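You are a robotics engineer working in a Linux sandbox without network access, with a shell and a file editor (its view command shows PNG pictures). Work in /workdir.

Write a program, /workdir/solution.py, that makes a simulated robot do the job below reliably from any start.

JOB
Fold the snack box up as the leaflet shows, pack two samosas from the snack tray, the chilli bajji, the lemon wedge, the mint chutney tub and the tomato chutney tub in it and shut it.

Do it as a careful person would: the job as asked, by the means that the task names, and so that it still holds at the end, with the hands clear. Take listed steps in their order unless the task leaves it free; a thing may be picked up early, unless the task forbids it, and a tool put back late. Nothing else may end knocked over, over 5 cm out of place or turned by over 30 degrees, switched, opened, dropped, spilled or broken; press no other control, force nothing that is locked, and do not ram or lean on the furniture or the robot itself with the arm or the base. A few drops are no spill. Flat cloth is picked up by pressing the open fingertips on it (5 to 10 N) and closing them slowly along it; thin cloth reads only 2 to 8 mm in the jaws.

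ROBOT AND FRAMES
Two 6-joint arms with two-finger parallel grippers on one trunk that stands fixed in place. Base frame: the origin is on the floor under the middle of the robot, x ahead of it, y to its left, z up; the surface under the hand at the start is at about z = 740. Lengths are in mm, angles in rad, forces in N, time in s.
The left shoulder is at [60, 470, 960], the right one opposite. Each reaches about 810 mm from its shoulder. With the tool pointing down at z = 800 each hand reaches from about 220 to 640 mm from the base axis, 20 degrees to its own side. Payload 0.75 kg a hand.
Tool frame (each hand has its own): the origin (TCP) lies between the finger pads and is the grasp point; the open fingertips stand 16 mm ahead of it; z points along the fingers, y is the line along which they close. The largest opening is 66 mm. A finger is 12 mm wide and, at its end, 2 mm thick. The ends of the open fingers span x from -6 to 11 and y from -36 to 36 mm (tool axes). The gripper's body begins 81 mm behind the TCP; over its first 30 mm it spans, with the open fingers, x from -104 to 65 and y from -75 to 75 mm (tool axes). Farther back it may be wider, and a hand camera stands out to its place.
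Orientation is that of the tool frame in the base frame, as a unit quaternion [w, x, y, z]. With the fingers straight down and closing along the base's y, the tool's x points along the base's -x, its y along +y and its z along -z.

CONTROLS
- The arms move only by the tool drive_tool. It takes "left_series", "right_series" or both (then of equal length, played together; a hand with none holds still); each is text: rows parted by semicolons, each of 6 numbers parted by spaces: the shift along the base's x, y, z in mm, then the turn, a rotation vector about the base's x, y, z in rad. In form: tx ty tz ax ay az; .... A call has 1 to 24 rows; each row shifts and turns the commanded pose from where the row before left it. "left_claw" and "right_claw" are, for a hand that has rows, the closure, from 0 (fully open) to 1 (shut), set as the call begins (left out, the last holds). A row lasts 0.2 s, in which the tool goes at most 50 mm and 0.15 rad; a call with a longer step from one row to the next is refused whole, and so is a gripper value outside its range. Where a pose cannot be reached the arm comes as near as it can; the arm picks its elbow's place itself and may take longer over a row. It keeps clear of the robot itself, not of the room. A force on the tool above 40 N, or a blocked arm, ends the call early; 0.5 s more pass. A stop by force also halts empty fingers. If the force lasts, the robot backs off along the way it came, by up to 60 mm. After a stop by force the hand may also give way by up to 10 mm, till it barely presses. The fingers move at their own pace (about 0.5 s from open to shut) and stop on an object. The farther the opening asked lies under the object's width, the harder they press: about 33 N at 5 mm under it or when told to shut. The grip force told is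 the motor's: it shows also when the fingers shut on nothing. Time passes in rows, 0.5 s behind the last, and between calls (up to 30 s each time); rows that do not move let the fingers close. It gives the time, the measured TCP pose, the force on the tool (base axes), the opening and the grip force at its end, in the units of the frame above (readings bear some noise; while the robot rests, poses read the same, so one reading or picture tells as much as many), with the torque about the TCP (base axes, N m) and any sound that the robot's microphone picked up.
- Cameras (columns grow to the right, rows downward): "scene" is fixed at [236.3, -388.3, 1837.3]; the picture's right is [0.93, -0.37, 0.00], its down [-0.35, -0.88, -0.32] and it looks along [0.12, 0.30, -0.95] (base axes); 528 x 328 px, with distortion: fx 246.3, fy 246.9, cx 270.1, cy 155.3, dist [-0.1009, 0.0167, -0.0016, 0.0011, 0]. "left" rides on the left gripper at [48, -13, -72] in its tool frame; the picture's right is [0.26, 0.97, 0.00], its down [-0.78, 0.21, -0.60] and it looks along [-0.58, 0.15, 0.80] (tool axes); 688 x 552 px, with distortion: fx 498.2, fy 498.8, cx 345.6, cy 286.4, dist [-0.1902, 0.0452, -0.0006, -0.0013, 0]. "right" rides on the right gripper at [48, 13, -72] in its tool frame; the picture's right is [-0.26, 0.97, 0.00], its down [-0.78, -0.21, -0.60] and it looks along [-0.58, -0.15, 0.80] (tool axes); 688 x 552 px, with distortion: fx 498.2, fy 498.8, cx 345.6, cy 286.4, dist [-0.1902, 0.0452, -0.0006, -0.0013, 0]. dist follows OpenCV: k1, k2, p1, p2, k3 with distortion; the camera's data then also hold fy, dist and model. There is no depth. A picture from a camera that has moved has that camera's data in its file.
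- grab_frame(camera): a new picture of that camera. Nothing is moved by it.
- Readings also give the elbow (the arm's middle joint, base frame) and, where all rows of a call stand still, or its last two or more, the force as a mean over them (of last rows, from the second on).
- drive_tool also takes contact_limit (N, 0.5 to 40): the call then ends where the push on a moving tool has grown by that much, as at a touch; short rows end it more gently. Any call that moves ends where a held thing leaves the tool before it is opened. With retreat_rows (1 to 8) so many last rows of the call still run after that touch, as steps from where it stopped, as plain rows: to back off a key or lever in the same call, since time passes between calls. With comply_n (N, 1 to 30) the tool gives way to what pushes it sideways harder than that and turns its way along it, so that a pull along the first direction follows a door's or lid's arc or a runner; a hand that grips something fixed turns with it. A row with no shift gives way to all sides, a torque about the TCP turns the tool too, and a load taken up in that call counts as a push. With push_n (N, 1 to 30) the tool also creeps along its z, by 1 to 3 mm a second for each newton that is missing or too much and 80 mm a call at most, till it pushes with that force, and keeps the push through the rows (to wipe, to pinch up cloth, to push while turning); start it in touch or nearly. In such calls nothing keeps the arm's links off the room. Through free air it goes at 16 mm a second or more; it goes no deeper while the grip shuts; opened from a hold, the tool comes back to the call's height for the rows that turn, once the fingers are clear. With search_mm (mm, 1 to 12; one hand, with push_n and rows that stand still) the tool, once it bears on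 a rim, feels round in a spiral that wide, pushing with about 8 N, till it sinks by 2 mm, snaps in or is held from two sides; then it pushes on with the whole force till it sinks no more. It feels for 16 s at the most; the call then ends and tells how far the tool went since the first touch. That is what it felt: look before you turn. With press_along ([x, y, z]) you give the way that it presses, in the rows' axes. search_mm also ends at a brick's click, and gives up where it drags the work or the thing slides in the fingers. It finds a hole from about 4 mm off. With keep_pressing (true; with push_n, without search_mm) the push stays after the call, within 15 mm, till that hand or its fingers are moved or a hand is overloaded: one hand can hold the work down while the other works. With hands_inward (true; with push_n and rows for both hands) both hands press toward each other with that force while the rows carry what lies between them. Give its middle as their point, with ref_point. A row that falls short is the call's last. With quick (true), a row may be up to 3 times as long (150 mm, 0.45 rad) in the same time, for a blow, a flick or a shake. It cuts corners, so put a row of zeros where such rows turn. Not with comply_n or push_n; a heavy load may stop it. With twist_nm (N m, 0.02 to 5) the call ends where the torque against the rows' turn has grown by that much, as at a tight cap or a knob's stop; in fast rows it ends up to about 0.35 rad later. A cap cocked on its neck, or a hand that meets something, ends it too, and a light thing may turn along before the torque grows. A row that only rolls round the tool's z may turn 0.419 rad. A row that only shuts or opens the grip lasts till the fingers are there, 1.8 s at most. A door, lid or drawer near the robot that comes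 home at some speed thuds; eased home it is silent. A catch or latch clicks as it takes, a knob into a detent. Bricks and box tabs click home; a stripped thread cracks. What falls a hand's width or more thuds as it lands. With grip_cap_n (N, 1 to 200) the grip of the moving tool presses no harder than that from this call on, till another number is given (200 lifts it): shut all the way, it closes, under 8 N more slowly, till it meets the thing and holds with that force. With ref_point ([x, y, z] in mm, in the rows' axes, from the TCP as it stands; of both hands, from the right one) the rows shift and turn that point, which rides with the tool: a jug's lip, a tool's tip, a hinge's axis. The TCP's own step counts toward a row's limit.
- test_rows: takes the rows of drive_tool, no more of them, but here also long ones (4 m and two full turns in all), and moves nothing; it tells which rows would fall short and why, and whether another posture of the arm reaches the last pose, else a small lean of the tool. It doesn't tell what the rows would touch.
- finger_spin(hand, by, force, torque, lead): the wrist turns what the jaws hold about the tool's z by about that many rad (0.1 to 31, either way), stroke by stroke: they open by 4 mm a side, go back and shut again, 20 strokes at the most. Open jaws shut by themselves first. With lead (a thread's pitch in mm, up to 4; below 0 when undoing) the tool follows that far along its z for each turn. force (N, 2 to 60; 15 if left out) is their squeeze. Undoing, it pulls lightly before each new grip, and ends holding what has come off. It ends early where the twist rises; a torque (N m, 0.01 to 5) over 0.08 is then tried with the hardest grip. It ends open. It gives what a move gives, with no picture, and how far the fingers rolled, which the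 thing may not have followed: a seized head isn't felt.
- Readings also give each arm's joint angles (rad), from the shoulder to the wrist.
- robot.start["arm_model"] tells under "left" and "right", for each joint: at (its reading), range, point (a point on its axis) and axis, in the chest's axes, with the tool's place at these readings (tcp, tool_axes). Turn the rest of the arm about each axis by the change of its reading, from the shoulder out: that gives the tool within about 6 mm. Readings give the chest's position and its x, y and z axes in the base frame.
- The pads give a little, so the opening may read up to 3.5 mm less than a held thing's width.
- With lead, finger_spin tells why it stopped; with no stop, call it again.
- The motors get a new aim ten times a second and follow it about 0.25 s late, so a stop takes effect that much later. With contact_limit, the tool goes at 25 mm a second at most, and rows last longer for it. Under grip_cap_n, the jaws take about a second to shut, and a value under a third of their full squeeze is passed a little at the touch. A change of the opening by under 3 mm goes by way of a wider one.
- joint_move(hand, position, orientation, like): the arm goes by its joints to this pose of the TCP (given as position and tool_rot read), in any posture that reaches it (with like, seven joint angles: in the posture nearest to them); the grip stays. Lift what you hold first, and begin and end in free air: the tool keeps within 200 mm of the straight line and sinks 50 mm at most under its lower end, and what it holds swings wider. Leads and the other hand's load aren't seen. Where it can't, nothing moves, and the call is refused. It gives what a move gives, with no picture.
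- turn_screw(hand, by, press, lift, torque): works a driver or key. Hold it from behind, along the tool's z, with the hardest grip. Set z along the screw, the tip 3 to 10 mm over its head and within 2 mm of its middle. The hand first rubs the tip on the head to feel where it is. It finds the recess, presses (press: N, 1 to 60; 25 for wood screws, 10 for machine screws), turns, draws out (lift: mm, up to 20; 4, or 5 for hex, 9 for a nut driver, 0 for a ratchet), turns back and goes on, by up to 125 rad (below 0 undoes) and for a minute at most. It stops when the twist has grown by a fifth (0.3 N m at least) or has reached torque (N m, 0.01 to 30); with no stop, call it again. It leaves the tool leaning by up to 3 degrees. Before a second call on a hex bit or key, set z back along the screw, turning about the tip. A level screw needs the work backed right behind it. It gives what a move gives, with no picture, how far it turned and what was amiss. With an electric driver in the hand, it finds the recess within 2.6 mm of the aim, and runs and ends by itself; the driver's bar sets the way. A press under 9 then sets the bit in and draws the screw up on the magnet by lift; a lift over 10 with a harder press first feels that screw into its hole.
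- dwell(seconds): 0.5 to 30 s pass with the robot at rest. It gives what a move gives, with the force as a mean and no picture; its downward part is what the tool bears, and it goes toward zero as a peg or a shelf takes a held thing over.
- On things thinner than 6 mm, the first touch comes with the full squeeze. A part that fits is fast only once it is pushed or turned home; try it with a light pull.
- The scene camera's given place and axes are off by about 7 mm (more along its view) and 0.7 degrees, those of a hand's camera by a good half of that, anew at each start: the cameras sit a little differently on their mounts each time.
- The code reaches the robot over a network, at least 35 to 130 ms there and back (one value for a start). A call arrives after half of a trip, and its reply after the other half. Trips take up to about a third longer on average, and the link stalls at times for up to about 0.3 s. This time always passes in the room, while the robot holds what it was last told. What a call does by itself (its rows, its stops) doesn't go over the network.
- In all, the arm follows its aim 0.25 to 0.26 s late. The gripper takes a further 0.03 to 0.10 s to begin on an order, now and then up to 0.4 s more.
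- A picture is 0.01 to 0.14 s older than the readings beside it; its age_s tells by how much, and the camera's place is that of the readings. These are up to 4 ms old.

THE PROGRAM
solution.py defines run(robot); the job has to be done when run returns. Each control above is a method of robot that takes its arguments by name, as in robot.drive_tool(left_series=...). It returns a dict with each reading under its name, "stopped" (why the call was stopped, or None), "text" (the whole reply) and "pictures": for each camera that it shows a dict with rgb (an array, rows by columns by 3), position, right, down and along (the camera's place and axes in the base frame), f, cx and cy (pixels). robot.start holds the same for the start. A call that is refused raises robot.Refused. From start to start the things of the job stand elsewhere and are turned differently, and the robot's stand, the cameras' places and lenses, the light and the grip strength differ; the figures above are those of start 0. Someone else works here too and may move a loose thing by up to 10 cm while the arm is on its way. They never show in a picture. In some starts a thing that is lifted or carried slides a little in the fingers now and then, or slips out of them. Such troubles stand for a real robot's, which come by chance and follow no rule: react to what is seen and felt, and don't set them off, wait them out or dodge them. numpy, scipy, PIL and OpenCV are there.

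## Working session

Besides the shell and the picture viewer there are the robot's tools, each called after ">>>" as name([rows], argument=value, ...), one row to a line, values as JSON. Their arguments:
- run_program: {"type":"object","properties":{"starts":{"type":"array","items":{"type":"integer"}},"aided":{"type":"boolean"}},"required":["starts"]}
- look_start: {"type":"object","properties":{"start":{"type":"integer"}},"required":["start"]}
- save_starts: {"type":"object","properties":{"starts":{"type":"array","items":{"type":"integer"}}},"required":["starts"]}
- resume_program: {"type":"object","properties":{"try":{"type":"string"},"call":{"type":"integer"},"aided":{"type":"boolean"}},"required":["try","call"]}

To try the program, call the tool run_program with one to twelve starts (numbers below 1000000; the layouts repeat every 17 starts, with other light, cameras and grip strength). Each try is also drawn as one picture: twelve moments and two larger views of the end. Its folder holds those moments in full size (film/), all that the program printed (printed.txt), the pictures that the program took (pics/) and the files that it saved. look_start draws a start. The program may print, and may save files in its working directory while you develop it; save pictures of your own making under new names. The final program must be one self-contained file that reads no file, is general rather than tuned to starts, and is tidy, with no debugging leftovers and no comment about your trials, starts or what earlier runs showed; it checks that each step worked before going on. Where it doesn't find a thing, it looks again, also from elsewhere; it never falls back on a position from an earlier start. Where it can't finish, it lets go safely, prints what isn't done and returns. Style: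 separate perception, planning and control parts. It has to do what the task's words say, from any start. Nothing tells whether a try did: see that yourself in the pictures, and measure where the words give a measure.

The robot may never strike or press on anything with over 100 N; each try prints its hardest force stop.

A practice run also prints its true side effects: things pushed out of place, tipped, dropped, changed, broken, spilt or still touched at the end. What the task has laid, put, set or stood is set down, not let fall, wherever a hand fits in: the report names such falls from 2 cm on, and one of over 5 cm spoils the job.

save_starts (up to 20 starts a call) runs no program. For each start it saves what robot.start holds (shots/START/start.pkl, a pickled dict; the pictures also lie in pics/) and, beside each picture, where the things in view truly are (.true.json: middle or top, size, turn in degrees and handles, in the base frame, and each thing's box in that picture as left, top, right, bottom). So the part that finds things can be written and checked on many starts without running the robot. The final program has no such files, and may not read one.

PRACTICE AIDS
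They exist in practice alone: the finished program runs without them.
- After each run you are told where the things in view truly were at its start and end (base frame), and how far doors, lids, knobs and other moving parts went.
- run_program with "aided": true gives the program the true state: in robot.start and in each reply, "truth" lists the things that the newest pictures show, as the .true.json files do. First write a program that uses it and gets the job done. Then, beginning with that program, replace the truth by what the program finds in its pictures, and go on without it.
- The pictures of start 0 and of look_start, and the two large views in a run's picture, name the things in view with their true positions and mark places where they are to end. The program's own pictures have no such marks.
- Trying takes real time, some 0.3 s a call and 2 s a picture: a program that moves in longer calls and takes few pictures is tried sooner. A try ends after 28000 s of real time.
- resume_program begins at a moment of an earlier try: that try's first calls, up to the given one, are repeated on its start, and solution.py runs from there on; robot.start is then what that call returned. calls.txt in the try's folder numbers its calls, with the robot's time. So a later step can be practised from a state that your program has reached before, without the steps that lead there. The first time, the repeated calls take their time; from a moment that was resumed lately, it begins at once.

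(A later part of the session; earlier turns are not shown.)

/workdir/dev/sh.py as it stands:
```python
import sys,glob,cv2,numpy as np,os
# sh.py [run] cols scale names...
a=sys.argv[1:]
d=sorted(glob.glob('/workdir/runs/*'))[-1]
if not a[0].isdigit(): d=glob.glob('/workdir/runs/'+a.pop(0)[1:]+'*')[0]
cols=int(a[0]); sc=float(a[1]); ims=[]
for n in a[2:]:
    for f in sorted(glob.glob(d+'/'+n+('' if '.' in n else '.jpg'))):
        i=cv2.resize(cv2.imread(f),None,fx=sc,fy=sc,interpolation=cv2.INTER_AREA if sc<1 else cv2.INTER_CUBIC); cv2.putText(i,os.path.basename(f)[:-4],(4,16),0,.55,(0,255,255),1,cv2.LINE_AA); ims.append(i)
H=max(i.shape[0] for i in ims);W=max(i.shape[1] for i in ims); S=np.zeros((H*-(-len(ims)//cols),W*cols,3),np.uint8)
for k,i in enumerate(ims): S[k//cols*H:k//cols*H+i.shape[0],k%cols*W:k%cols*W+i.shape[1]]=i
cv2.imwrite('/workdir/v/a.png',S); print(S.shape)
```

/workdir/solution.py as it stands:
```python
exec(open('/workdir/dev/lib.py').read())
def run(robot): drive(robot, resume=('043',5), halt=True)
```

```bash
cd /workdir; cat runs/040_start8/solution.py; cut -c1-200 runs/040_start8/dbg.txt | tail -32; python3 dev/sh.py r045 3 0.6 496 505 511 513 517 538
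```

```text
exec(open('/workdir/dev/exp.py').read())
def run(robot):
    job,px,w=jload('037_start8/flap',robot); L,R=job.arms['left'],job.arms['right']; w.assume('back',rad(38),.02); w.assume('lid',rad(.5),.02)
    B=w.box(); Rb=B[:3,:3]; OP=66
    FR=lambda b,l,f=52: job.frames(back=rad(b),lid=rad(l),flap=rad(f))
    def poke(b,l,s,lean,f,clear=0,OP=OP):
        return placed(apply(FR(b,l)['lid'],[-144.8-s,0,-1-clear]),Rb@rot_y(-rad(lean))@oriented(-EZ,f*EX),TIP+[0,f*(OP/2+1),0])
    S=[(38,0,168,65,0,0),(60,3,168,58,.6,0),(88,8,164,50,1,.5),(91,20,158,45,3,1.5),(91,40,145,35,2.5,2),(91,55,100,22,2.5,1.5),(90,62,62,16,3.5,2),(89,65,44,16,4,2),(89,66,44,40,4,0)]
    f=max((1,-1),key=lambda r:job.plan.room('right',[poke(*s[:4],r) for s in S],OP)); P=[poke(*s[:4],f) for s in S]; px.log('flip',f,job.plan.room('right',P,OP))
    F=[FR(*s[:2])['lid'][:3,:3]@[s[5],0,s[4]] for s in S]
    fr=job.frames()
    avoid=np.vstack([hand_cloud(T,OP) for T in P[:5]]+[box_cloud({k:v for k,v in FR(91,l).items() if 'lid' in lineage(k) or k in('top','inner')}) for l in (20,30,42)])
    cand=[Bite('side+',x,0.,s,f,26) for x in (30,40,50) for s in rad([-20,-30,-40]) for f in (1,-1)]
    sc=lambda b:min(job.plan.room('left',[drawn_back(b.pinching(fr),45),b.pinching(fr)],20,avoid),10)-.1*b.along-2*abs(b.slant)
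    hb=max(cand,key=sc); px.log(hb.along,hb.slant,hb.flip,sc(hb)); T=hb.pinching(fr)
    job.travel(L,drawn_back(T,45),26); L.follow([T],70); L.grip(0); L.follow([T],push=-14*EZ); where(px,L,'pinch')
    job.travel(R,poke(*S[0][:4],f,25),OP)
    for k in range(len(S)):
        R.follow([P[k]],80,push=F[k]); where(px,R,str(S[k])); snap(px,R,'a%d'%k)
        if k==4: L.follow([T]); L.grip(22); L.follow([drawn_back(T,60)],90); snap(px,L,'a4b')
    P[-1]=poke(90,66,44,40,f,0,58); R.follow([P[-1]],20,push=-4*EZ,claw=58); where(px,R,'nest'); snap(px,R,'a9')
    w.assume('back',rad(90),.03); w.assume('lid',rad(66),.05); w.loosen('box',[5,5,.03]); jdump('over',job)
    def tuck(l,a,f,clear=0): return placed(apply(FR(90,l,a)['flap'],[-327.9-26,0,-2-clear]),Rb@rot_y(rad(45))@oriented(-EZ,f*EX))
    Q=[(66,52,0),(70,70,2),(72,88,3.5),(75,104,5),(79,104,5),(82,102,5)]
    g=max((1,-1),key=lambda r:job.plan.room('left',[tuck(*q[:2],r) for q in Q],0))
    job.travel(L,tuck(66,52,g,25),0); snap(px,L,'b')
    for k,(l,a,fx) in enumerate(Q):
        job.rig.play(L.along([tuck(l,a,g)],40,push=Rb@[-fx,0,-.3*fx]),R.along([P[-1]],push=Rb@[fx,0,-2])); where(px,L,str((l,a))); snap(px,L,'c%d'%k)
    R.follow([poke(90,82,44,32,f,0,58)],push=Rb@[5,0,-4]); snap(px,R,'d0')
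    job.rig.play(L.along([drawn_back(L.target(),40)],40),R.along([R.target()],push=Rb@[0,0,-4])); snap(px,L,'d1'); jdump('tucked',job)
    press=lambda z:B@placed(vec(70,0,z),rot_y(rad(30))@oriented(-EZ,g*EX))
    L.follow([shifted(press(100),Rb@[30,0,0]),press(85)],80); L.follow([press(51)],40,push=-5*EZ); snap(px,L,'d2'); px.dwell(seconds=20); snap(px,L,'d3'); jdump('pressed',job)
    R.follow([drawn_back(R.target(),30)]); snap(px,L,'d4'); job.let_go(L); snap(px,L,'d5'); px.dwell(seconds=30); snap(px,L,'d6'); px.dwell(seconds=30); snap(px,L,'d7')
[449] (90, 62, 62, 16, 3.5, 2) r tip [-76.5  -0.9  70.9] err [-0.8 -0.9 -0.7] turn [-0.1 -0.2  0.4] ex [-0.7  0.5 -3.6] w 66.1 sq 0.8
[450] a6 box [373.0, 42.0, 741.0] 178.0 tilt 0 | back=90.5 Rfrontear=89.6 lid=58.9 Lbackear=90.0 Rlidwing=91.3 Rbackear=90.0 walltop=89.8 Rside=89.2 lidflap=51.7
[451] (89, 65, 44, 16, 4, 2) r tip [-91.9  -0.6  61. ] err [-0.2 -0.6 -0.8] turn [-0.1 -0.1 -0.1] ex [-1.3  1.  -2.9] w 66.2 sq 0.5
[452] a7 box [373.0, 41.0, 741.0] 178.0 tilt 0 | back=90.5 Rfrontear=89.6 Lbackear=90.0 lid=60.1 Rbackear=90.0 Rlidwing=91.3 walltop=89.8 lidflap=52.5 Rside=89.2
[453] (89, 66, 44, 40, 4, 0) r tip [-84.6  -0.8  48.3] err [ 0.  -0.8 -0.3] turn [-0.1  0.1  0.1] ex [ 2.2 -0.1 -2.7] w 66.1 sq 0.5
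[454] a8 box [373.0, 43.0, 741.0] 178.0 tilt 0 | back=90.5 Rfrontear=89.6 Lbackear=90.0 Rbackear=90.0 lid=59.0 Rlidwing=91.3 walltop=89.8 Rside=89.2 lidflap=53.4
[455] nest r tip [-82.1  -1.3  50.1] err [-1.7 -1.3 -0.4] turn [-0.5 -0.   0.4] ex [ 0.8  0.1 -4.6] w 58.2 sq 1.0
[456] a9 box [373.0, 43.0, 741.0] 179.0 tilt 0 | back=90.5 Rfrontear=89.6 Lbackear=90.0 Rbackear=90.0 lid=59.5 Rlidwing=91.3 walltop=89.8 Rside=89.2 lidflap=54.6
[456] checkpoint over
[458] b box [373.0, 43.0, 741.0] 179.0 tilt 0 | back=90.5 lidflap=49.9 Lbackear=90.0 Rbackear=90.0 lid=60.6 walltop=89.8 front=89.4 inner=89.4 Llidwing=87.8
[459] (66, 52) l tip [ 95.5   0.4 115.2] err [0.3 0.4 0.2] turn [-0.1  0.3  0.1] ex [ 0.8  1.  -1.2] w 0.2 sq 25.1
[460] c0 box [374.0, 41.0, 741.0] 179.0 tilt 0 | lidflap=60.6 back=90.1 Lbackear=89.6 walltop=89.8 lid=62.7 Rbackear=89.6 front=89.4 inner=89.4 Lfrontear=89.6
[461] (70, 70) l tip [92.8  2.1 94.7] err [-2.1  2.1  0.1] turn [0.  0.1 0.1] ex [1.2 1.7 1.1] w 0.2 sq 25.8
[462] c1 box [372.0, 36.0, 741.0] 179.0 tilt 0 | lidflap=67.6 back=90.4 walltop=89.8 Lbackear=89.8 lid=67.5 front=89.4 inner=89.4 Rbackear=89.8 Lfrontear=89.6
[463] (72, 88) l tip [86.3  2.7 83.1] err [-3.4  2.7  0.1] turn [-0.2  0.6 -0.1] ex [2.2 3.5 0.4] w 0.2 sq 25.6
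[464] c2 box [371.0, 37.0, 741.0] 179.0 tilt 0 | lidflap=84.9 back=90.0 walltop=89.8 front=89.4 inner=89.4 Lbackear=89.6 lid=69.4 Rbackear=89.6 Lfrontear=89.6
[465] (75, 104) l tip [79.6  3.4 71.5] err [-4.5  3.4  0.4] turn [-0.   0.5 -0.5] ex [-0.6  1.7 -0.6] w 0.2 sq 26.0
[466] c3 box [370.0, 38.0, 742.0] 179.0 tilt 0 | lidflap=100.7 walltop=89.8 back=89.1 inner=89.4 front=89.4 Lbackear=89.5 lid=73.1 Lfrontear=89.6 Rbackear=89.5
[467] (79, 104) l tip [80.7  4.3 59.8] err [-4.5  4.3  1.3] turn [-0.2  0.7 -0.7] ex [-0.7  1.6 -1.9] w 0.2 sq 25.7
[468] c4 box [369.0, 39.0, 742.0] 179.0 tilt 0 | lidflap=102.2 walltop=89.8 back=88.3 inner=89.4 front=89.4 Lbackear=89.5 Lfrontear=89.6 lid=77.7 Rbackear=89.5
[469] (82, 102) l tip [82.5  4.8 48.5] err [-3.9  4.8 -0.5] turn [ 0.2  0.1 -0.4] ex [-1.1  1.   0.9] w 0.2 sq 25.3
[470] c5 box [369.0, 40.0, 742.0] 179.0 tilt 0 | walltop=89.8 lidflap=100.5 front=89.4 inner=89.4 back=88.2 Lfrontear=89.6 Lbackear=89.4 lid=81.2 Rfrontear=89.6
[472] d0 box [369.0, 40.0, 741.0] 179.0 tilt 0 | walltop=89.8 lidflap=97.8 front=89.4 inner=89.4 back=86.6 Lfrontear=89.6 Lbackear=89.3 lid=82.8 Rfrontear=89.6
[474] d1 box [369.0, 40.0, 741.0] 179.0 tilt 0 | back=86.4 lidflap=90.5 walltop=89.8 front=89.4 Lbackear=89.3 inner=89.4 lid=83.0 Rbackear=89.3 Lfrontear=89.6
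[474] checkpoint tucked
[477] d2 box [369.0, 39.0, 741.0] 179.0 tilt 0 | walltop=89.8 back=87.4 lidflap=86.2 inner=89.4 front=89.4 Lbackear=89.4 Lfrontear=89.6 lid=93.4 Rbackear=89.4
[479] d3 box [369.0, 39.0, 741.0] 179.0 tilt 0 | walltop=89.8 back=87.5 inner=89.4 lidflap=85.3 front=89.4 Lbackear=89.4 Lfrontear=89.6 Rbackear=89.4 Rfrontear=89.6
[479] checkpoint pressed
[481] d4 box [369.0, 39.0, 741.0] 179.0 tilt 0 | walltop=89.8 inner=89.4 lidflap=85.3 front=89.4 back=87.5 Lfrontear=89.6 Lbackear=89.4 Rfrontear=89.6 lid=94.4
[483] d5 box [369.0, 39.0, 741.0] 179.0 tilt 0 | walltop=89.8 back=87.5 inner=89.4 lidflap=85.3 front=89.4 Lbackear=89.4 Lfrontear=89.6 lid=94.4 Rbackear=89.4
[485] d6 box [369.0, 39.0, 741.0] 179.0 tilt 0 | walltop=89.8 back=87.5 inner=89.4 lidflap=85.3 front=89.4 Lbackear=89.4 Lfrontear=89.6 lid=94.4 Rbackear=89.4
[487] d7 box [369.0, 39.0, 741.0] 179.0 tilt 0 | walltop=89.8 back=87.5 inner=89.4 lidflap=85.3 front=89.4 Lbackear=89.4 Lfrontear=89.6 lid=94.4 Rbackear=89.4
(662, 1239, 3)
```

View /workdir/v/a.png

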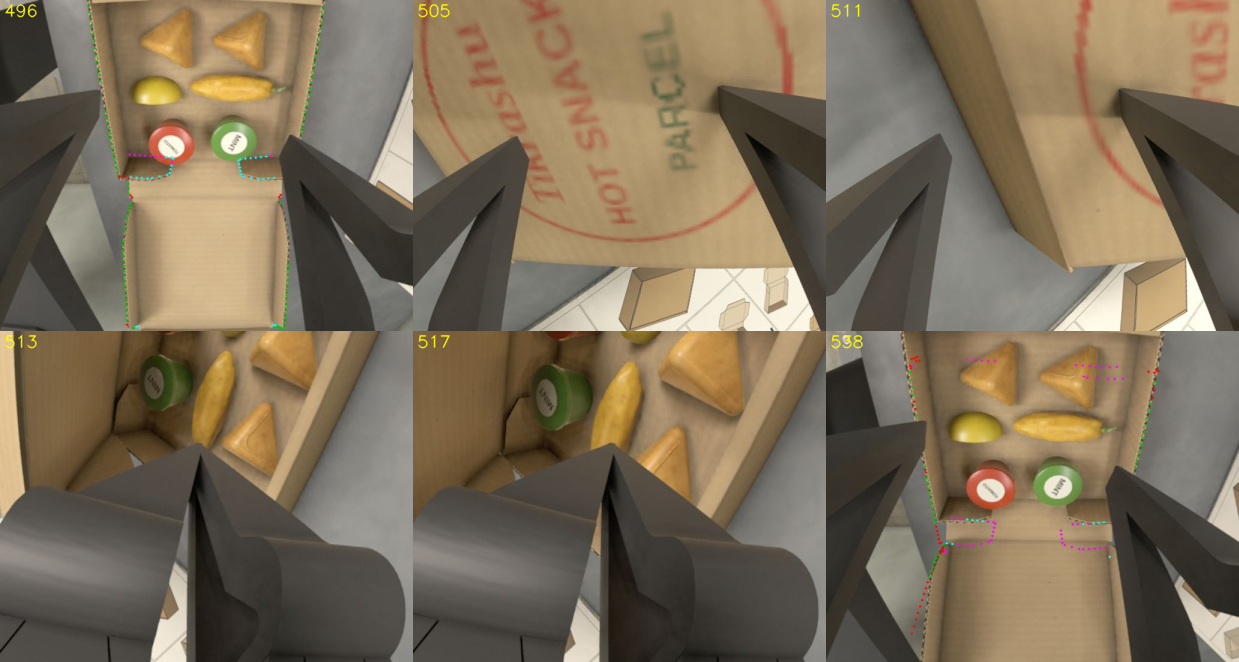

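```bash
cd /workdir; cat runs/037_start8/solution.py; cut -c1-200 runs/037_start8/dbg.txt | tail -22; python3 dev/sh.py r045 2 0.7 346 359 373 388
```

```text
exec(open('/workdir/dev/exp.py').read())
def run(robot):
    job,px,w=jload('036_start8/wing-',robot); L,R=job.arms['left'],job.arms['right']
    w.assume('back',rad(39),rad(3)); w.assume('lid',rad(1),rad(1.5)); w.assume('flap',0,rad(3)); w.loosen('box',[4,4,.02])
    job.look_at(R,apply(job.frames()['lid'],[-270,0,0]),rad(90),200)
    cand=[]; D=rad(98)
    for al,sl,fl in product((0,40),(0,20,-20,40,-40,55,-55),(1,-1)):
        b=Bite('flap',al,0.,rad(sl),fl,17)
        P=job.twist_path(b,0,D); cand.append((job.plan.room('right',[drawn_back(P[0],35)]+P,0,job.plan.other_arm('right')),sl,b))
    px.log([(round(c[0]),c[2].along,c[1],c[2].flip) for c in cand if c[0]>-50]); b=max(cand,key=lambda c:min(c[0],20)-.1*abs(c[1]))[2]
    P=job.twist_path(b,0,rad(20)); job.travel(R,drawn_back(P[0],35),30); R.follow(P[:1],70); snap(px,R,'f0'); R.grip(0); a0=0
    for a in (20,60,98):
        R.follow(job.twist_path(b,rad(a0),rad(a)),120); a0=a; where(px,R,str(a)); snap(px,R,'f%03d'%a)
    px.dwell(seconds=2); R.follow(job.twist_path(b,rad(a0),rad(52)),120); R.grip(24); R.follow([drawn_back(R.target(),35)],90); snap(px,R,'fz'); w.assume('flap',rad(50),rad(6))
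    job.leave_wall(L); w.loosen('box',[4,4,.02]); w.loosen('back',.05); job.look_at(L,apply(w.box(),[-30,0,20]),rad(-90),260); jdump('flap',job)
[406] look right 406 [102  86] err [-3.5  0.5] -0.4 | front=90.7 top=89.3 inner=89.0 back=38.2 flap=-2.3 side+=87.7 frontear+=90.5 backear+=83.4 wing+=90.7 side-=87.2 frontear-=90.4 backear-=83.9 wing
[406] [(36, 0, 0, 1), (5, 0, 20, 1), (19, 0, -20, 1), (-23, 0, 40, 1), (-39, 0, 55, 1), (14, 0, -55, -1), (39, 40, 0, 1), (14, 40, 20, 1), (13, 40, -20, 1), (-9, 40, 40, 1), (-21, 40, 55, 1), (10, 40,
[409] f0 box [378.0, 35.0, 743.0] 179.0 tilt 1 | lidflap=-2.8 Rside=89.9 Rbackear=85.9 Rfrontear=89.6 lid=0.5 back=38.8 inner=89.3 walltop=89.8
[411] 20 r tip [-286.9   -0.3  159.4] err [ 0.3 -0.3  0.3] turn [-0.3 -0.4  0. ] ex [-1.   1.2 -0.8] w 1.7 sq 33.4
[412] f020 box [378.0, 35.0, 742.0] 178.0 tilt 1 | lidflap=18.5 Rside=89.5 Rbackear=85.6 Rfrontear=89.6 lid=0.7 back=38.0 inner=89.3 walltop=89.8 Llidwing=87.8
[413] 60 r tip [-276.3   -1.5  161.6] err [-0.5 -1.5  0.1] turn [-0.3 -0.3 -0.1] ex [-0.7  1.4  1.2] w 1.7 sq 32.2
[414] f060 box [378.0, 35.0, 742.0] 178.0 tilt 0 | lidflap=58.5 Rside=89.2 Rbackear=85.6 Rfrontear=89.6 lid=1.7 Llidwing=87.8 back=37.0 inner=89.3 Rlidwing=91.3
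[415] 98 r tip [-266.2   -1.8  157.2] err [-0.3 -1.8  0.7] turn [-0.2 -0.2 -0.1] ex [0.  0.6 0.2] w 1.7 sq 33.2
[416] f098 box [378.0, 35.0, 742.0] 178.0 tilt 0 | lidflap=96.8 Rside=89.2 Rbackear=85.6 lid=1.8 Rfrontear=89.6 Llidwing=87.8 Rlidwing=91.3 back=36.8 inner=89.3
[421] fz box [378.0, 35.0, 742.0] 178.0 tilt 0 | Rside=89.1 lidflap=51.7 Rbackear=85.6 Rfrontear=89.6 back=37.5 inner=89.3 lid=0.5 walltop=89.8 front=89.4
[426] look left 426 [79 69] err [-0.6  0.1] 0.0 | front=90.7 top=89.3 inner=89.0 back=41.8 flap=50.0 side+=87.7 frontear+=90.5 backear+=83.6 wing+=90.9 side-=87.0 frontear-=90.5 backear-=83.6 wing-=92
[426] checkpoint flap
(772, 964, 3)
```

View /workdir/v/a.png

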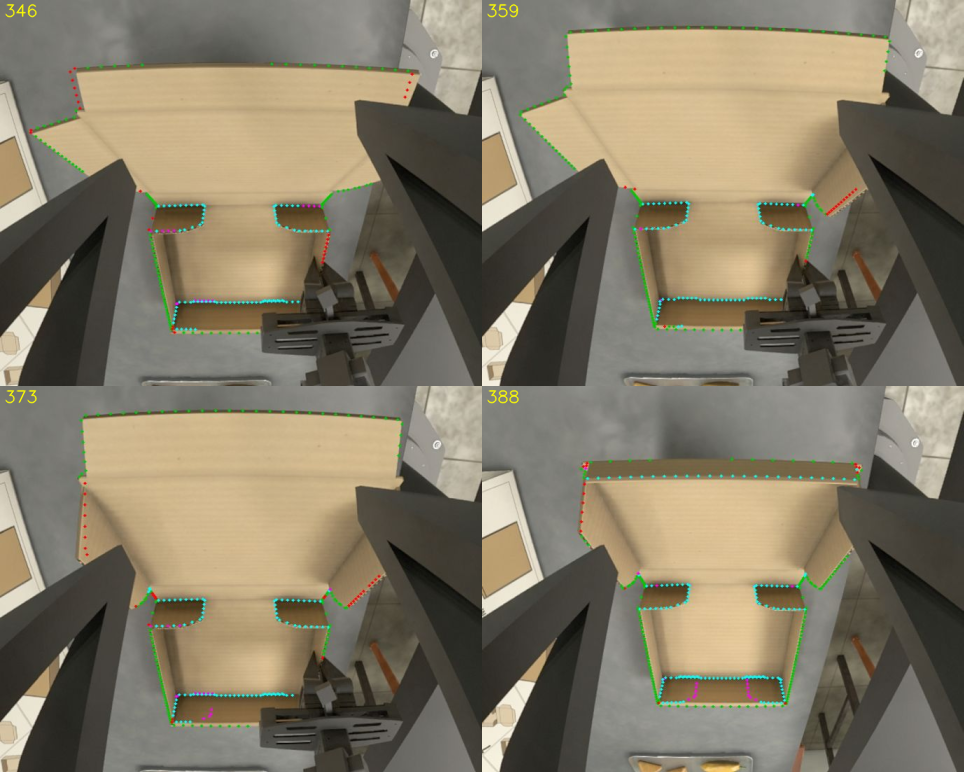

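```bash
cd /workdir; wc -l src/*; cat src/a_geometry.py
```

```text
   403 src/a_geometry.py
   599 src/b_perception.py
   198 src/c_control.py
   306 src/d_planning.py
   291 src/e_folding.py
   122 src/f_packing.py
   715 src/g_job.py
  2634 total
"""Fold a roll-end snack box, pack it and shut it with two soft arms.

The file has five parts: geometry (arms, cameras, the box), perception, control,
planning (poses and paths) and the job itself.  Lengths are in mm, angles in rad
unless a name or a comment says degrees.
"""
from contextlib import contextmanager, suppress
from functools import cache, partial
from itertools import product

import cv2
import numpy as np
from scipy.ndimage import map_coordinates
from scipy.optimize import least_squares
from scipy.spatial import ConvexHull, cKDTree
from scipy.spatial.transform import Rotation

# ======================================================================================
# Geometry
# ======================================================================================

HANDS = ("left", "right")
SIDE = {"left": -1, "right": 1}
OTHER = {"left": "right", "right": "left"}
TABLE_Z = 740.0
EX, EY, EZ = np.eye(3)
NOTHING = np.zeros((0, 3))
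rad = np.radians


class Trouble(Exception):
    """A step that could not be done."""


def vec(*values):
    return np.array(values, float)


def unit(v):
    return np.asarray(v, float) / np.linalg.norm(v)


def wrap(angle):
    return (angle + np.pi) % (2 * np.pi) - np.pi


def rot_y(a):
    c, s = np.cos(a), np.sin(a)
    return np.array([[c, 0, s], [0, 1.0, 0], [-s, 0, c]])


def rot_z(a):
    c, s = np.cos(a), np.sin(a)
    return np.array([[c, -s, 0], [s, c, 0], [0, 0, 1.0]])


def rot(rotvec):
    return cv2.Rodrigues(np.asarray(rotvec, float))[0]


def rotvec(R):
    return Rotation.from_matrix(R).as_rotvec()


def oriented(z, y):
    """Tool axes with the fingers along z, closing as nearly along y as can be."""
    z = unit(z)
    y = unit(y - z * (z @ y))
    return np.array([np.cross(y, z), y, z]).T


def frame(R=None, p=(0, 0, 0)):
    T = np.eye(4)
    if R is not None:
        T[:3, :3] = R
    T[:3, 3] = p
    return T


def inverse(T):
    return frame(T[:3, :3].T, -T[:3, :3].T @ T[:3, 3])


def apply(T, points):
    return np.asarray(points, float) @ T[:3, :3].T + T[:3, 3]


def shifted(T, shift):
    return frame(T[:3, :3], T[:3, 3] + shift)


def yaw_of(T):
    return np.arctan2(T[1, 0], T[0, 0])


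def on_table(x, y, yaw):
    return frame(rot_z(yaw), (x, y, TABLE_Z))


def turned_about(point, turn):
    R = rot(turn)
    return frame(R, point - R @ point)


def step_between(A, B):
    """Shift and rotation vector, in base axes, that take pose A to pose B."""
    return B[:3, 3] - A[:3, 3], rotvec(B[:3, :3] @ A[:3, :3].T)


def blend(A, B, u):
    shift, turn = step_between(A, B)
    return frame(rot(turn * u) @ A[:3, :3], A[:3, 3] + shift * u)


# ---- arms ----------------------------------------------------------------------------

UPPER_ARM = vec(60, 0, 300)
FOREARM = 300.0
WRIST_TO_TCP = 200.0
OPEN = 66.0                     # largest opening of the jaws
TIP = vec(3.5, 0, 16)           # the middle between the fingertips, in the tool frame


def shoulder(hand):
    return vec(60, -470 * SIDE[hand], 960)


def bearing_of(hand, point):
    """The direction in which a point lies from a shoulder."""
    return np.arctan2(*(point - shoulder(hand))[1::-1])


def arm_chain(hand, q):
    """Tool pose, and a point and the axis of each of the six joints."""
    s = SIDE[hand]
    waist = rot_z(s * q[0])
    upper = waist @ rot_y(q[1])
    fore = upper @ rot_y(q[2])
    rolled = fore @ rot_z(s * q[3])
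    pitched = rolled @ rot_y(q[4])
    R = pitched @ rot_z(s * q[5])
    top = shoulder(hand)
    elbow = top + upper @ UPPER_ARM
    wrist = elbow + fore[:, 2] * FOREARM
    points = np.array([top, top, elbow, wrist, wrist, wrist])
    axes = np.array([s * EZ, waist[:, 1], waist[:, 1], s * fore[:, 2], rolled[:, 1],
                     s * pitched[:, 2]])
    return frame(R, wrist + R[:, 2] * WRIST_TO_TCP), points, axes


def forward(hand, q):
    return arm_chain(hand, q)[0]


def joints_for(hand, T):
    """Joint angles for a tool pose (elbow up, wrist not flipped), or None out of reach."""
    s = SIDE[hand]
    wrist = T[:3, 3] - WRIST_TO_TCP * T[:3, 2] - shoulder(hand)
    heading, out = np.arctan2(wrist[1], wrist[0]), np.hypot(wrist[0], wrist[1])
    upper, skew = np.linalg.norm(UPPER_ARM), np.arctan2(UPPER_ARM[0], UPPER_ARM[2])
    c = (wrist @ wrist - upper ** 2 - FOREARM ** 2) / (2 * upper * FOREARM)
    if abs(c) > 1:
        return None
    bend = np.arccos(c)
    lift = np.arctan2(out, wrist[2]) - np.arctan2(FOREARM * np.sin(bend), upper + FOREARM * c)
    M = (rot_z(heading) @ rot_y(lift + bend)).T @ T[:3, :3]
    return vec(s * heading, lift - skew, bend + skew, s * np.arctan2(M[1, 2], M[0, 2]),
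               np.arccos(np.clip(M[2, 2], -1, 1)), s * np.arctan2(M[2, 1], -M[2, 0]))


# ---- hands ---------------------------------------------------------------------------

def block(x, y, z):
    return np.array([(a, b, c) for a in x for b in y for c in z], float)


FINGER = vec((8.7, 0, 16), (8.7, 2, 16), (-1, 0, 16), (-1, 2, 16), (17, 4, -24), (17, 19.5, -24),
             (-21, 5.5, -40), (-21, 26, -40), (-30, 8, -62), (15, 30, -48))
CARRIAGE = block((-25, 25), (6, 32), (-72, -46))
PALM = [block((-19, 19), (-75, 75), (-95, -72)), block((-37, 31), (-40, 40), (-95, -72)),
        block((-65, 20), (-22, 22), (-135, -95)), block((-116, -65), (-24, 24), (-135, -93)),
        block((20, 65), (-24, 24), (-92, -66)), block((-32, 32), (-32, 32), (-225, -130))]
HULLS = [np.unique(ConvexHull(piece).equations.round(6), axis=0) for piece in [FINGER, CARRIAGE] + PALM]
Q_LOW = vec(-3.0, -1.75, 0.14, -2.9, 0.25, -3.0)
Q_HIGH = vec(3.0, 1.17, 3.0, 2.9, 2.1, 3.0)


def hand_corners(opening):
    jaw = np.vstack([FINGER, CARRIAGE]) + [0, opening / 2, 0]
    return np.vstack([jaw, jaw * [1, -1, 1]] + PALM)


def hand_distances(T, opening, points):
    """Least distances, a little short near corners and 40 at most, to the fingers and to the rest."""
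    local = apply(inverse(T), points)
    local = local[(abs(local - [-25, 0, -105]) < [131, 115, 161]).all(1)]
    jaw = np.c_[local[:, 0], abs(local[:, 1]) - opening / 2, local[:, 2]]
    gaps = [(hull[:, :3] @ (jaw if i < 2 else local).T + hull[:, 3:]).max(0).min(initial=40.0)
            for i, hull in enumerate(HULLS)]
    return gaps[0], min(gaps[1:])


def body_clearance(T, opening):
    """How far the hand stays from the space that the robot keeps free round its own base."""
    corners = apply(T, hand_corners(opening))
    return np.maximum(corners[:, 0] - 185, corners[:, 2] - 828).min()


# ---- cameras -------------------------------------------------------------------------

class Lens:
    def __init__(self, picture):
        self.focal = vec(picture["f"], picture.get("fy", picture["f"]))
        self.centre = vec(picture["cx"], picture["cy"])
        self.dist = np.asarray(picture.get("dist", np.zeros(5)), float)
        self.size = vec(*picture["rgb"].shape[1::-1])
        self.field = np.linalg.norm(self.rays([[0, 0], self.size])[:, :2], axis=1).max()

    def pixels(self, Q):
        """Pixels of points given in the camera's frame."""
        depth = np.maximum(Q[..., 2], 1e-3)
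        x, y = Q[..., 0] / depth, Q[..., 1] / depth
        k1, k2, p1, p2, k3 = self.dist
        r2 = np.minimum(x * x + y * y, 2.5)
        scale = 1 + r2 * (k1 + r2 * (k2 + r2 * k3))
        u = x * scale + 2 * p1 * x * y + p2 * (r2 + 2 * x * x)
        v = y * scale + 2 * p2 * x * y + p1 * (r2 + 2 * y * y)
        return np.stack([u, v], -1) * self.focal + self.centre

    def rays(self, pixels):
        K = np.array([[self.focal[0], 0, self.centre[0]], [0, self.focal[1], self.centre[1]],
                      [0, 0, 1]])
        flat = cv2.undistortPointsIter(np.asarray(pixels, float).reshape(-1, 1, 2), K, self.dist,
                                       None, None, (cv2.TERM_CRITERIA_COUNT, 15, 0))[:, 0]
        return np.c_[flat, np.ones(len(flat))]

    def shows(self, Q, margin=4):
        uv = self.pixels(Q)
        return ((Q[..., 2] > 10) & (np.hypot(Q[..., 0], Q[..., 1]) < self.field * Q[..., 2])
                & (uv > margin).all(-1) & (uv < self.size - 1 - margin).all(-1))


def given_camera_pose(picture):
    u, _, v = np.linalg.svd(np.array([picture["right"], picture["down"], picture["along"]]).T)
    return frame(u @ v, picture["position"])


# ---- the box -------------------------------------------------------------------------
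# Box frame: origin on the table under the middle of the floor panel, x toward the front
# (the double wall), z up.  A name ending in + or - is the panel on that side in y.

CARD = 2.9
HALF = 96.6                     # from the middle of the floor to its creases
WALL = 48.2


class Panel:
    """A flat piece of the blank; its outline begins and ends at its crease."""

    def __init__(self, parent, outline, creased=()):
        self.parent = parent
        self.outline = np.array(outline, float)
        self.creased = creased          # outline segments that carry another panel
        a, b = self.outline[0], self.outline[-1]
        self.pivot = np.r_[(a + b) / 2, CARD / 2]
        along = np.r_[unit(b - a), 0]
        out = np.cross(EZ, along)
        self.out = out * np.sign(out[:2] @ (self.outline.mean(0) - a))
        self.axis = np.cross(self.out, EZ)


def _both_halves(half):
    return list(half) + [(x, -y) for x, y in reversed(half)]


def _blank():
    panels = {
        "floor": Panel(None, _both_halves([(-HALF, HALF), (HALF, HALF)]), (0, 1, 2)),
        "front": Panel("floor", _both_halves([(HALF, HALF), (144.6, HALF)]), (1,)),
        "top": Panel("front", _both_halves([(144.6, 94), (151.5, 94)]), (1,)),
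        "inner": Panel("top", _both_halves([(151.5, 94), (195.4, 91.1), (195.4, 69),
                                            (198.3, 67.5), (198.3, 36.5), (195.4, 35)])),
        "back": Panel("floor", _both_halves([(-HALF, HALF), (-144.8, HALF)]), (1,)),
        "lid": Panel("back", _both_halves([(-144.8, 92.1), (-327.9, 92.1)]), (0, 1, 2)),
        "flap": Panel("lid", _both_halves([(-327.9, 87), (-366.9, 75.4)])),
    }
    for sign, s in (("+", 1), ("-", -1)):
        def mirrored(points):
            return [(x, s * y) for x, y in points]
        panels["side" + sign] = Panel("floor", mirrored(
            [(93.3, HALF), (93.3, 144.9), (-93.3, 144.9), (-93.3, HALF)]), (0, 2))
        panels["front ear" + sign] = Panel("side" + sign, mirrored(
            [(93.3, 98.5), (151.2, 98.5), (151.2, 133), (131.3, 142.9), (93.3, 142.9)]))
        panels["back ear" + sign] = Panel("side" + sign, mirrored(
            [(-93.3, 99), (-150.3, 99), (-150.3, 132.8), (-130, 142.9), (-93.3, 142.9)]))
        panels["wing" + sign] = Panel("lid", mirrored(
            [(-151.5, 92.1), (-153.2, 98.2), (-158.8, 107.3), (-168, 116), (-180, 123.6),
             (-195.3, 132), (-305.7, 132), (-321.1, 92.1)]))
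    return panels


PANELS = _blank()
CREASES = [name for name in PANELS if name != "floor"]
SLOTS = [np.array([(85.7, 34 * s), (90.2, 34 * s), (90.2, 70 * s), (85.7, 70 * s)])
         for s in (1, -1)]


def panel_frames(base, angles):
    """For each panel, the transform from its flat place in the box frame to where it is."""
    frames = {"floor": base}
    for name in CREASES:
        panel = PANELS[name]
        frames[name] = frames[panel.parent] @ turned_about(panel.pivot,
                                                           panel.axis * angles.get(name, 0.0))
    return frames


def side_wall(sign):
    return "side+" if sign > 0 else "side-"


def lineage(name):
    return [] if name == "floor" else [name] + lineage(PANELS[name].parent)


def inside_polygon(points, polygon):
    a, b = polygon, np.roll(polygon, -1, 0)
    x, y = points[:, :1], points[:, 1:2]
    rise = np.where(b[:, 1] == a[:, 1], 1e-9, b[:, 1] - a[:, 1])
    cross = a[:, 0] + (y - a[:, 1]) * (b[:, 0] - a[:, 0]) / rise
    return (((a[:, 1] > y) != (b[:, 1] > y)) & (x < cross)).sum(1) % 2 == 1


def ray_hits(frames, origin, directions):
    """Distances, in units of each direction, to every panel (inf where it is missed)."""
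    hits = np.full((len(frames), len(directions)), np.inf)
    for i, (name, T) in enumerate(frames.items()):
        start = apply(inverse(T), origin)
        d = directions @ T[:3, :3]
        face = CARD if start[2] > CARD / 2 else 0.0
        t = (face - start[2]) / np.where(abs(d[:, 2]) < 1e-9, 1e-9, d[:, 2])
        ok = (t > 0) & inside_polygon(start[:2] + d[:, :2] * t[:, None], PANELS[name].outline)
        hits[i, ok] = t[ok]
    return hits


# ---- the things to pack --------------------------------------------------------------
# A thing's frame has its origin under its middle; the jaws close on it along y.

def _ring(radius, z, count=24):
    turn = np.arange(count) * 2 * np.pi / count
    return np.c_[radius * np.cos(turn), radius * np.sin(turn), np.full(count, z)]


BALL = np.vstack([_ring(np.cos(a), np.sin(a), 16) for a in rad([-90, -60, -30, 0, 30, 60, 90])])


class Kind:
    """A convex shape, with where and how it is gripped."""

    def __init__(self, parts, ways, width, grip, low):
        points = np.vstack(parts)
        hull = ConvexHull(points)
        self.points = points[hull.vertices]
        shares = vec(*[(a, b, 8 - a - b) for a in range(9) for b in range(9 - a)]) / 8
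        skin = (shares @ points[hull.simplices]).reshape(-1, 3)
        self.skin = skin[np.unique(skin // 8, axis=0, return_index=True)[1]]
        self.ways = ways                # in how many turns it looks the same (0: in all)
        self.width = width              # between the jaws
        self.grip = vec(0, *grip)       # the point midway between the jaws' contacts
        self.low = low                  # how far above its foot the fingers end


SAMOSA, BAJJI, LEMON = "samosa", "chilli bajji", "lemon wedge"
MINT, TOMATO = "mint chutney tub", "tomato chutney tub"
TUB = Kind([_ring(21, 0), _ring(25, 25), _ring(25, 31)], 0, 50.0, (0, 22), 8.0)
KINDS = {
    SAMOSA: Kind([4.5 * BALL + corner for corner in
                  [*_ring(28, 4.5, 3) @ rot_z(np.pi / 2).T, vec(0, 0, 32.5)]], 3, 51.0, (7, 4.5), 0.0),
    BAJJI: Kind([BALL * [r, r, 0.9 * r] + [x, 0, 12.5] for x, r in
                 ((-37, 7), (-22, 12), (0, 14), (22, 12), (37, 7))], 2, 28.0, (0, 12), 2.5),
    LEMON: Kind([BALL[(BALL[:, 1:] > -1e-6).all(1)] * [28, 23, 23] - [0, 11.5, 0]], 1, 23.0, (0, 5), 0.0),
    MINT: TUB,
    TOMATO: TUB,
}
NUMBER = {SAMOSA: 2, BAJJI: 1, LEMON: 1, MINT: 1, TOMATO: 1}
TRAY = vec(270, 140, 12)
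LEAFLET = vec(193, 420, 265)            # a tent of card: depth, width, height


class Thing:
    def __init__(self, name, pose, misfit=0.0, whole=1.0):
        self.name, self.kind, self.pose = name, KINDS[name], pose
        self.misfit, self.whole = misfit, whole

    def place(self):
        return self.pose[:3, 3]

    def cloud(self):
        return apply(self.pose, self.kind.skin)

    def distance(self, other):
        return np.linalg.norm((self.place() - other.place())[:2])
```

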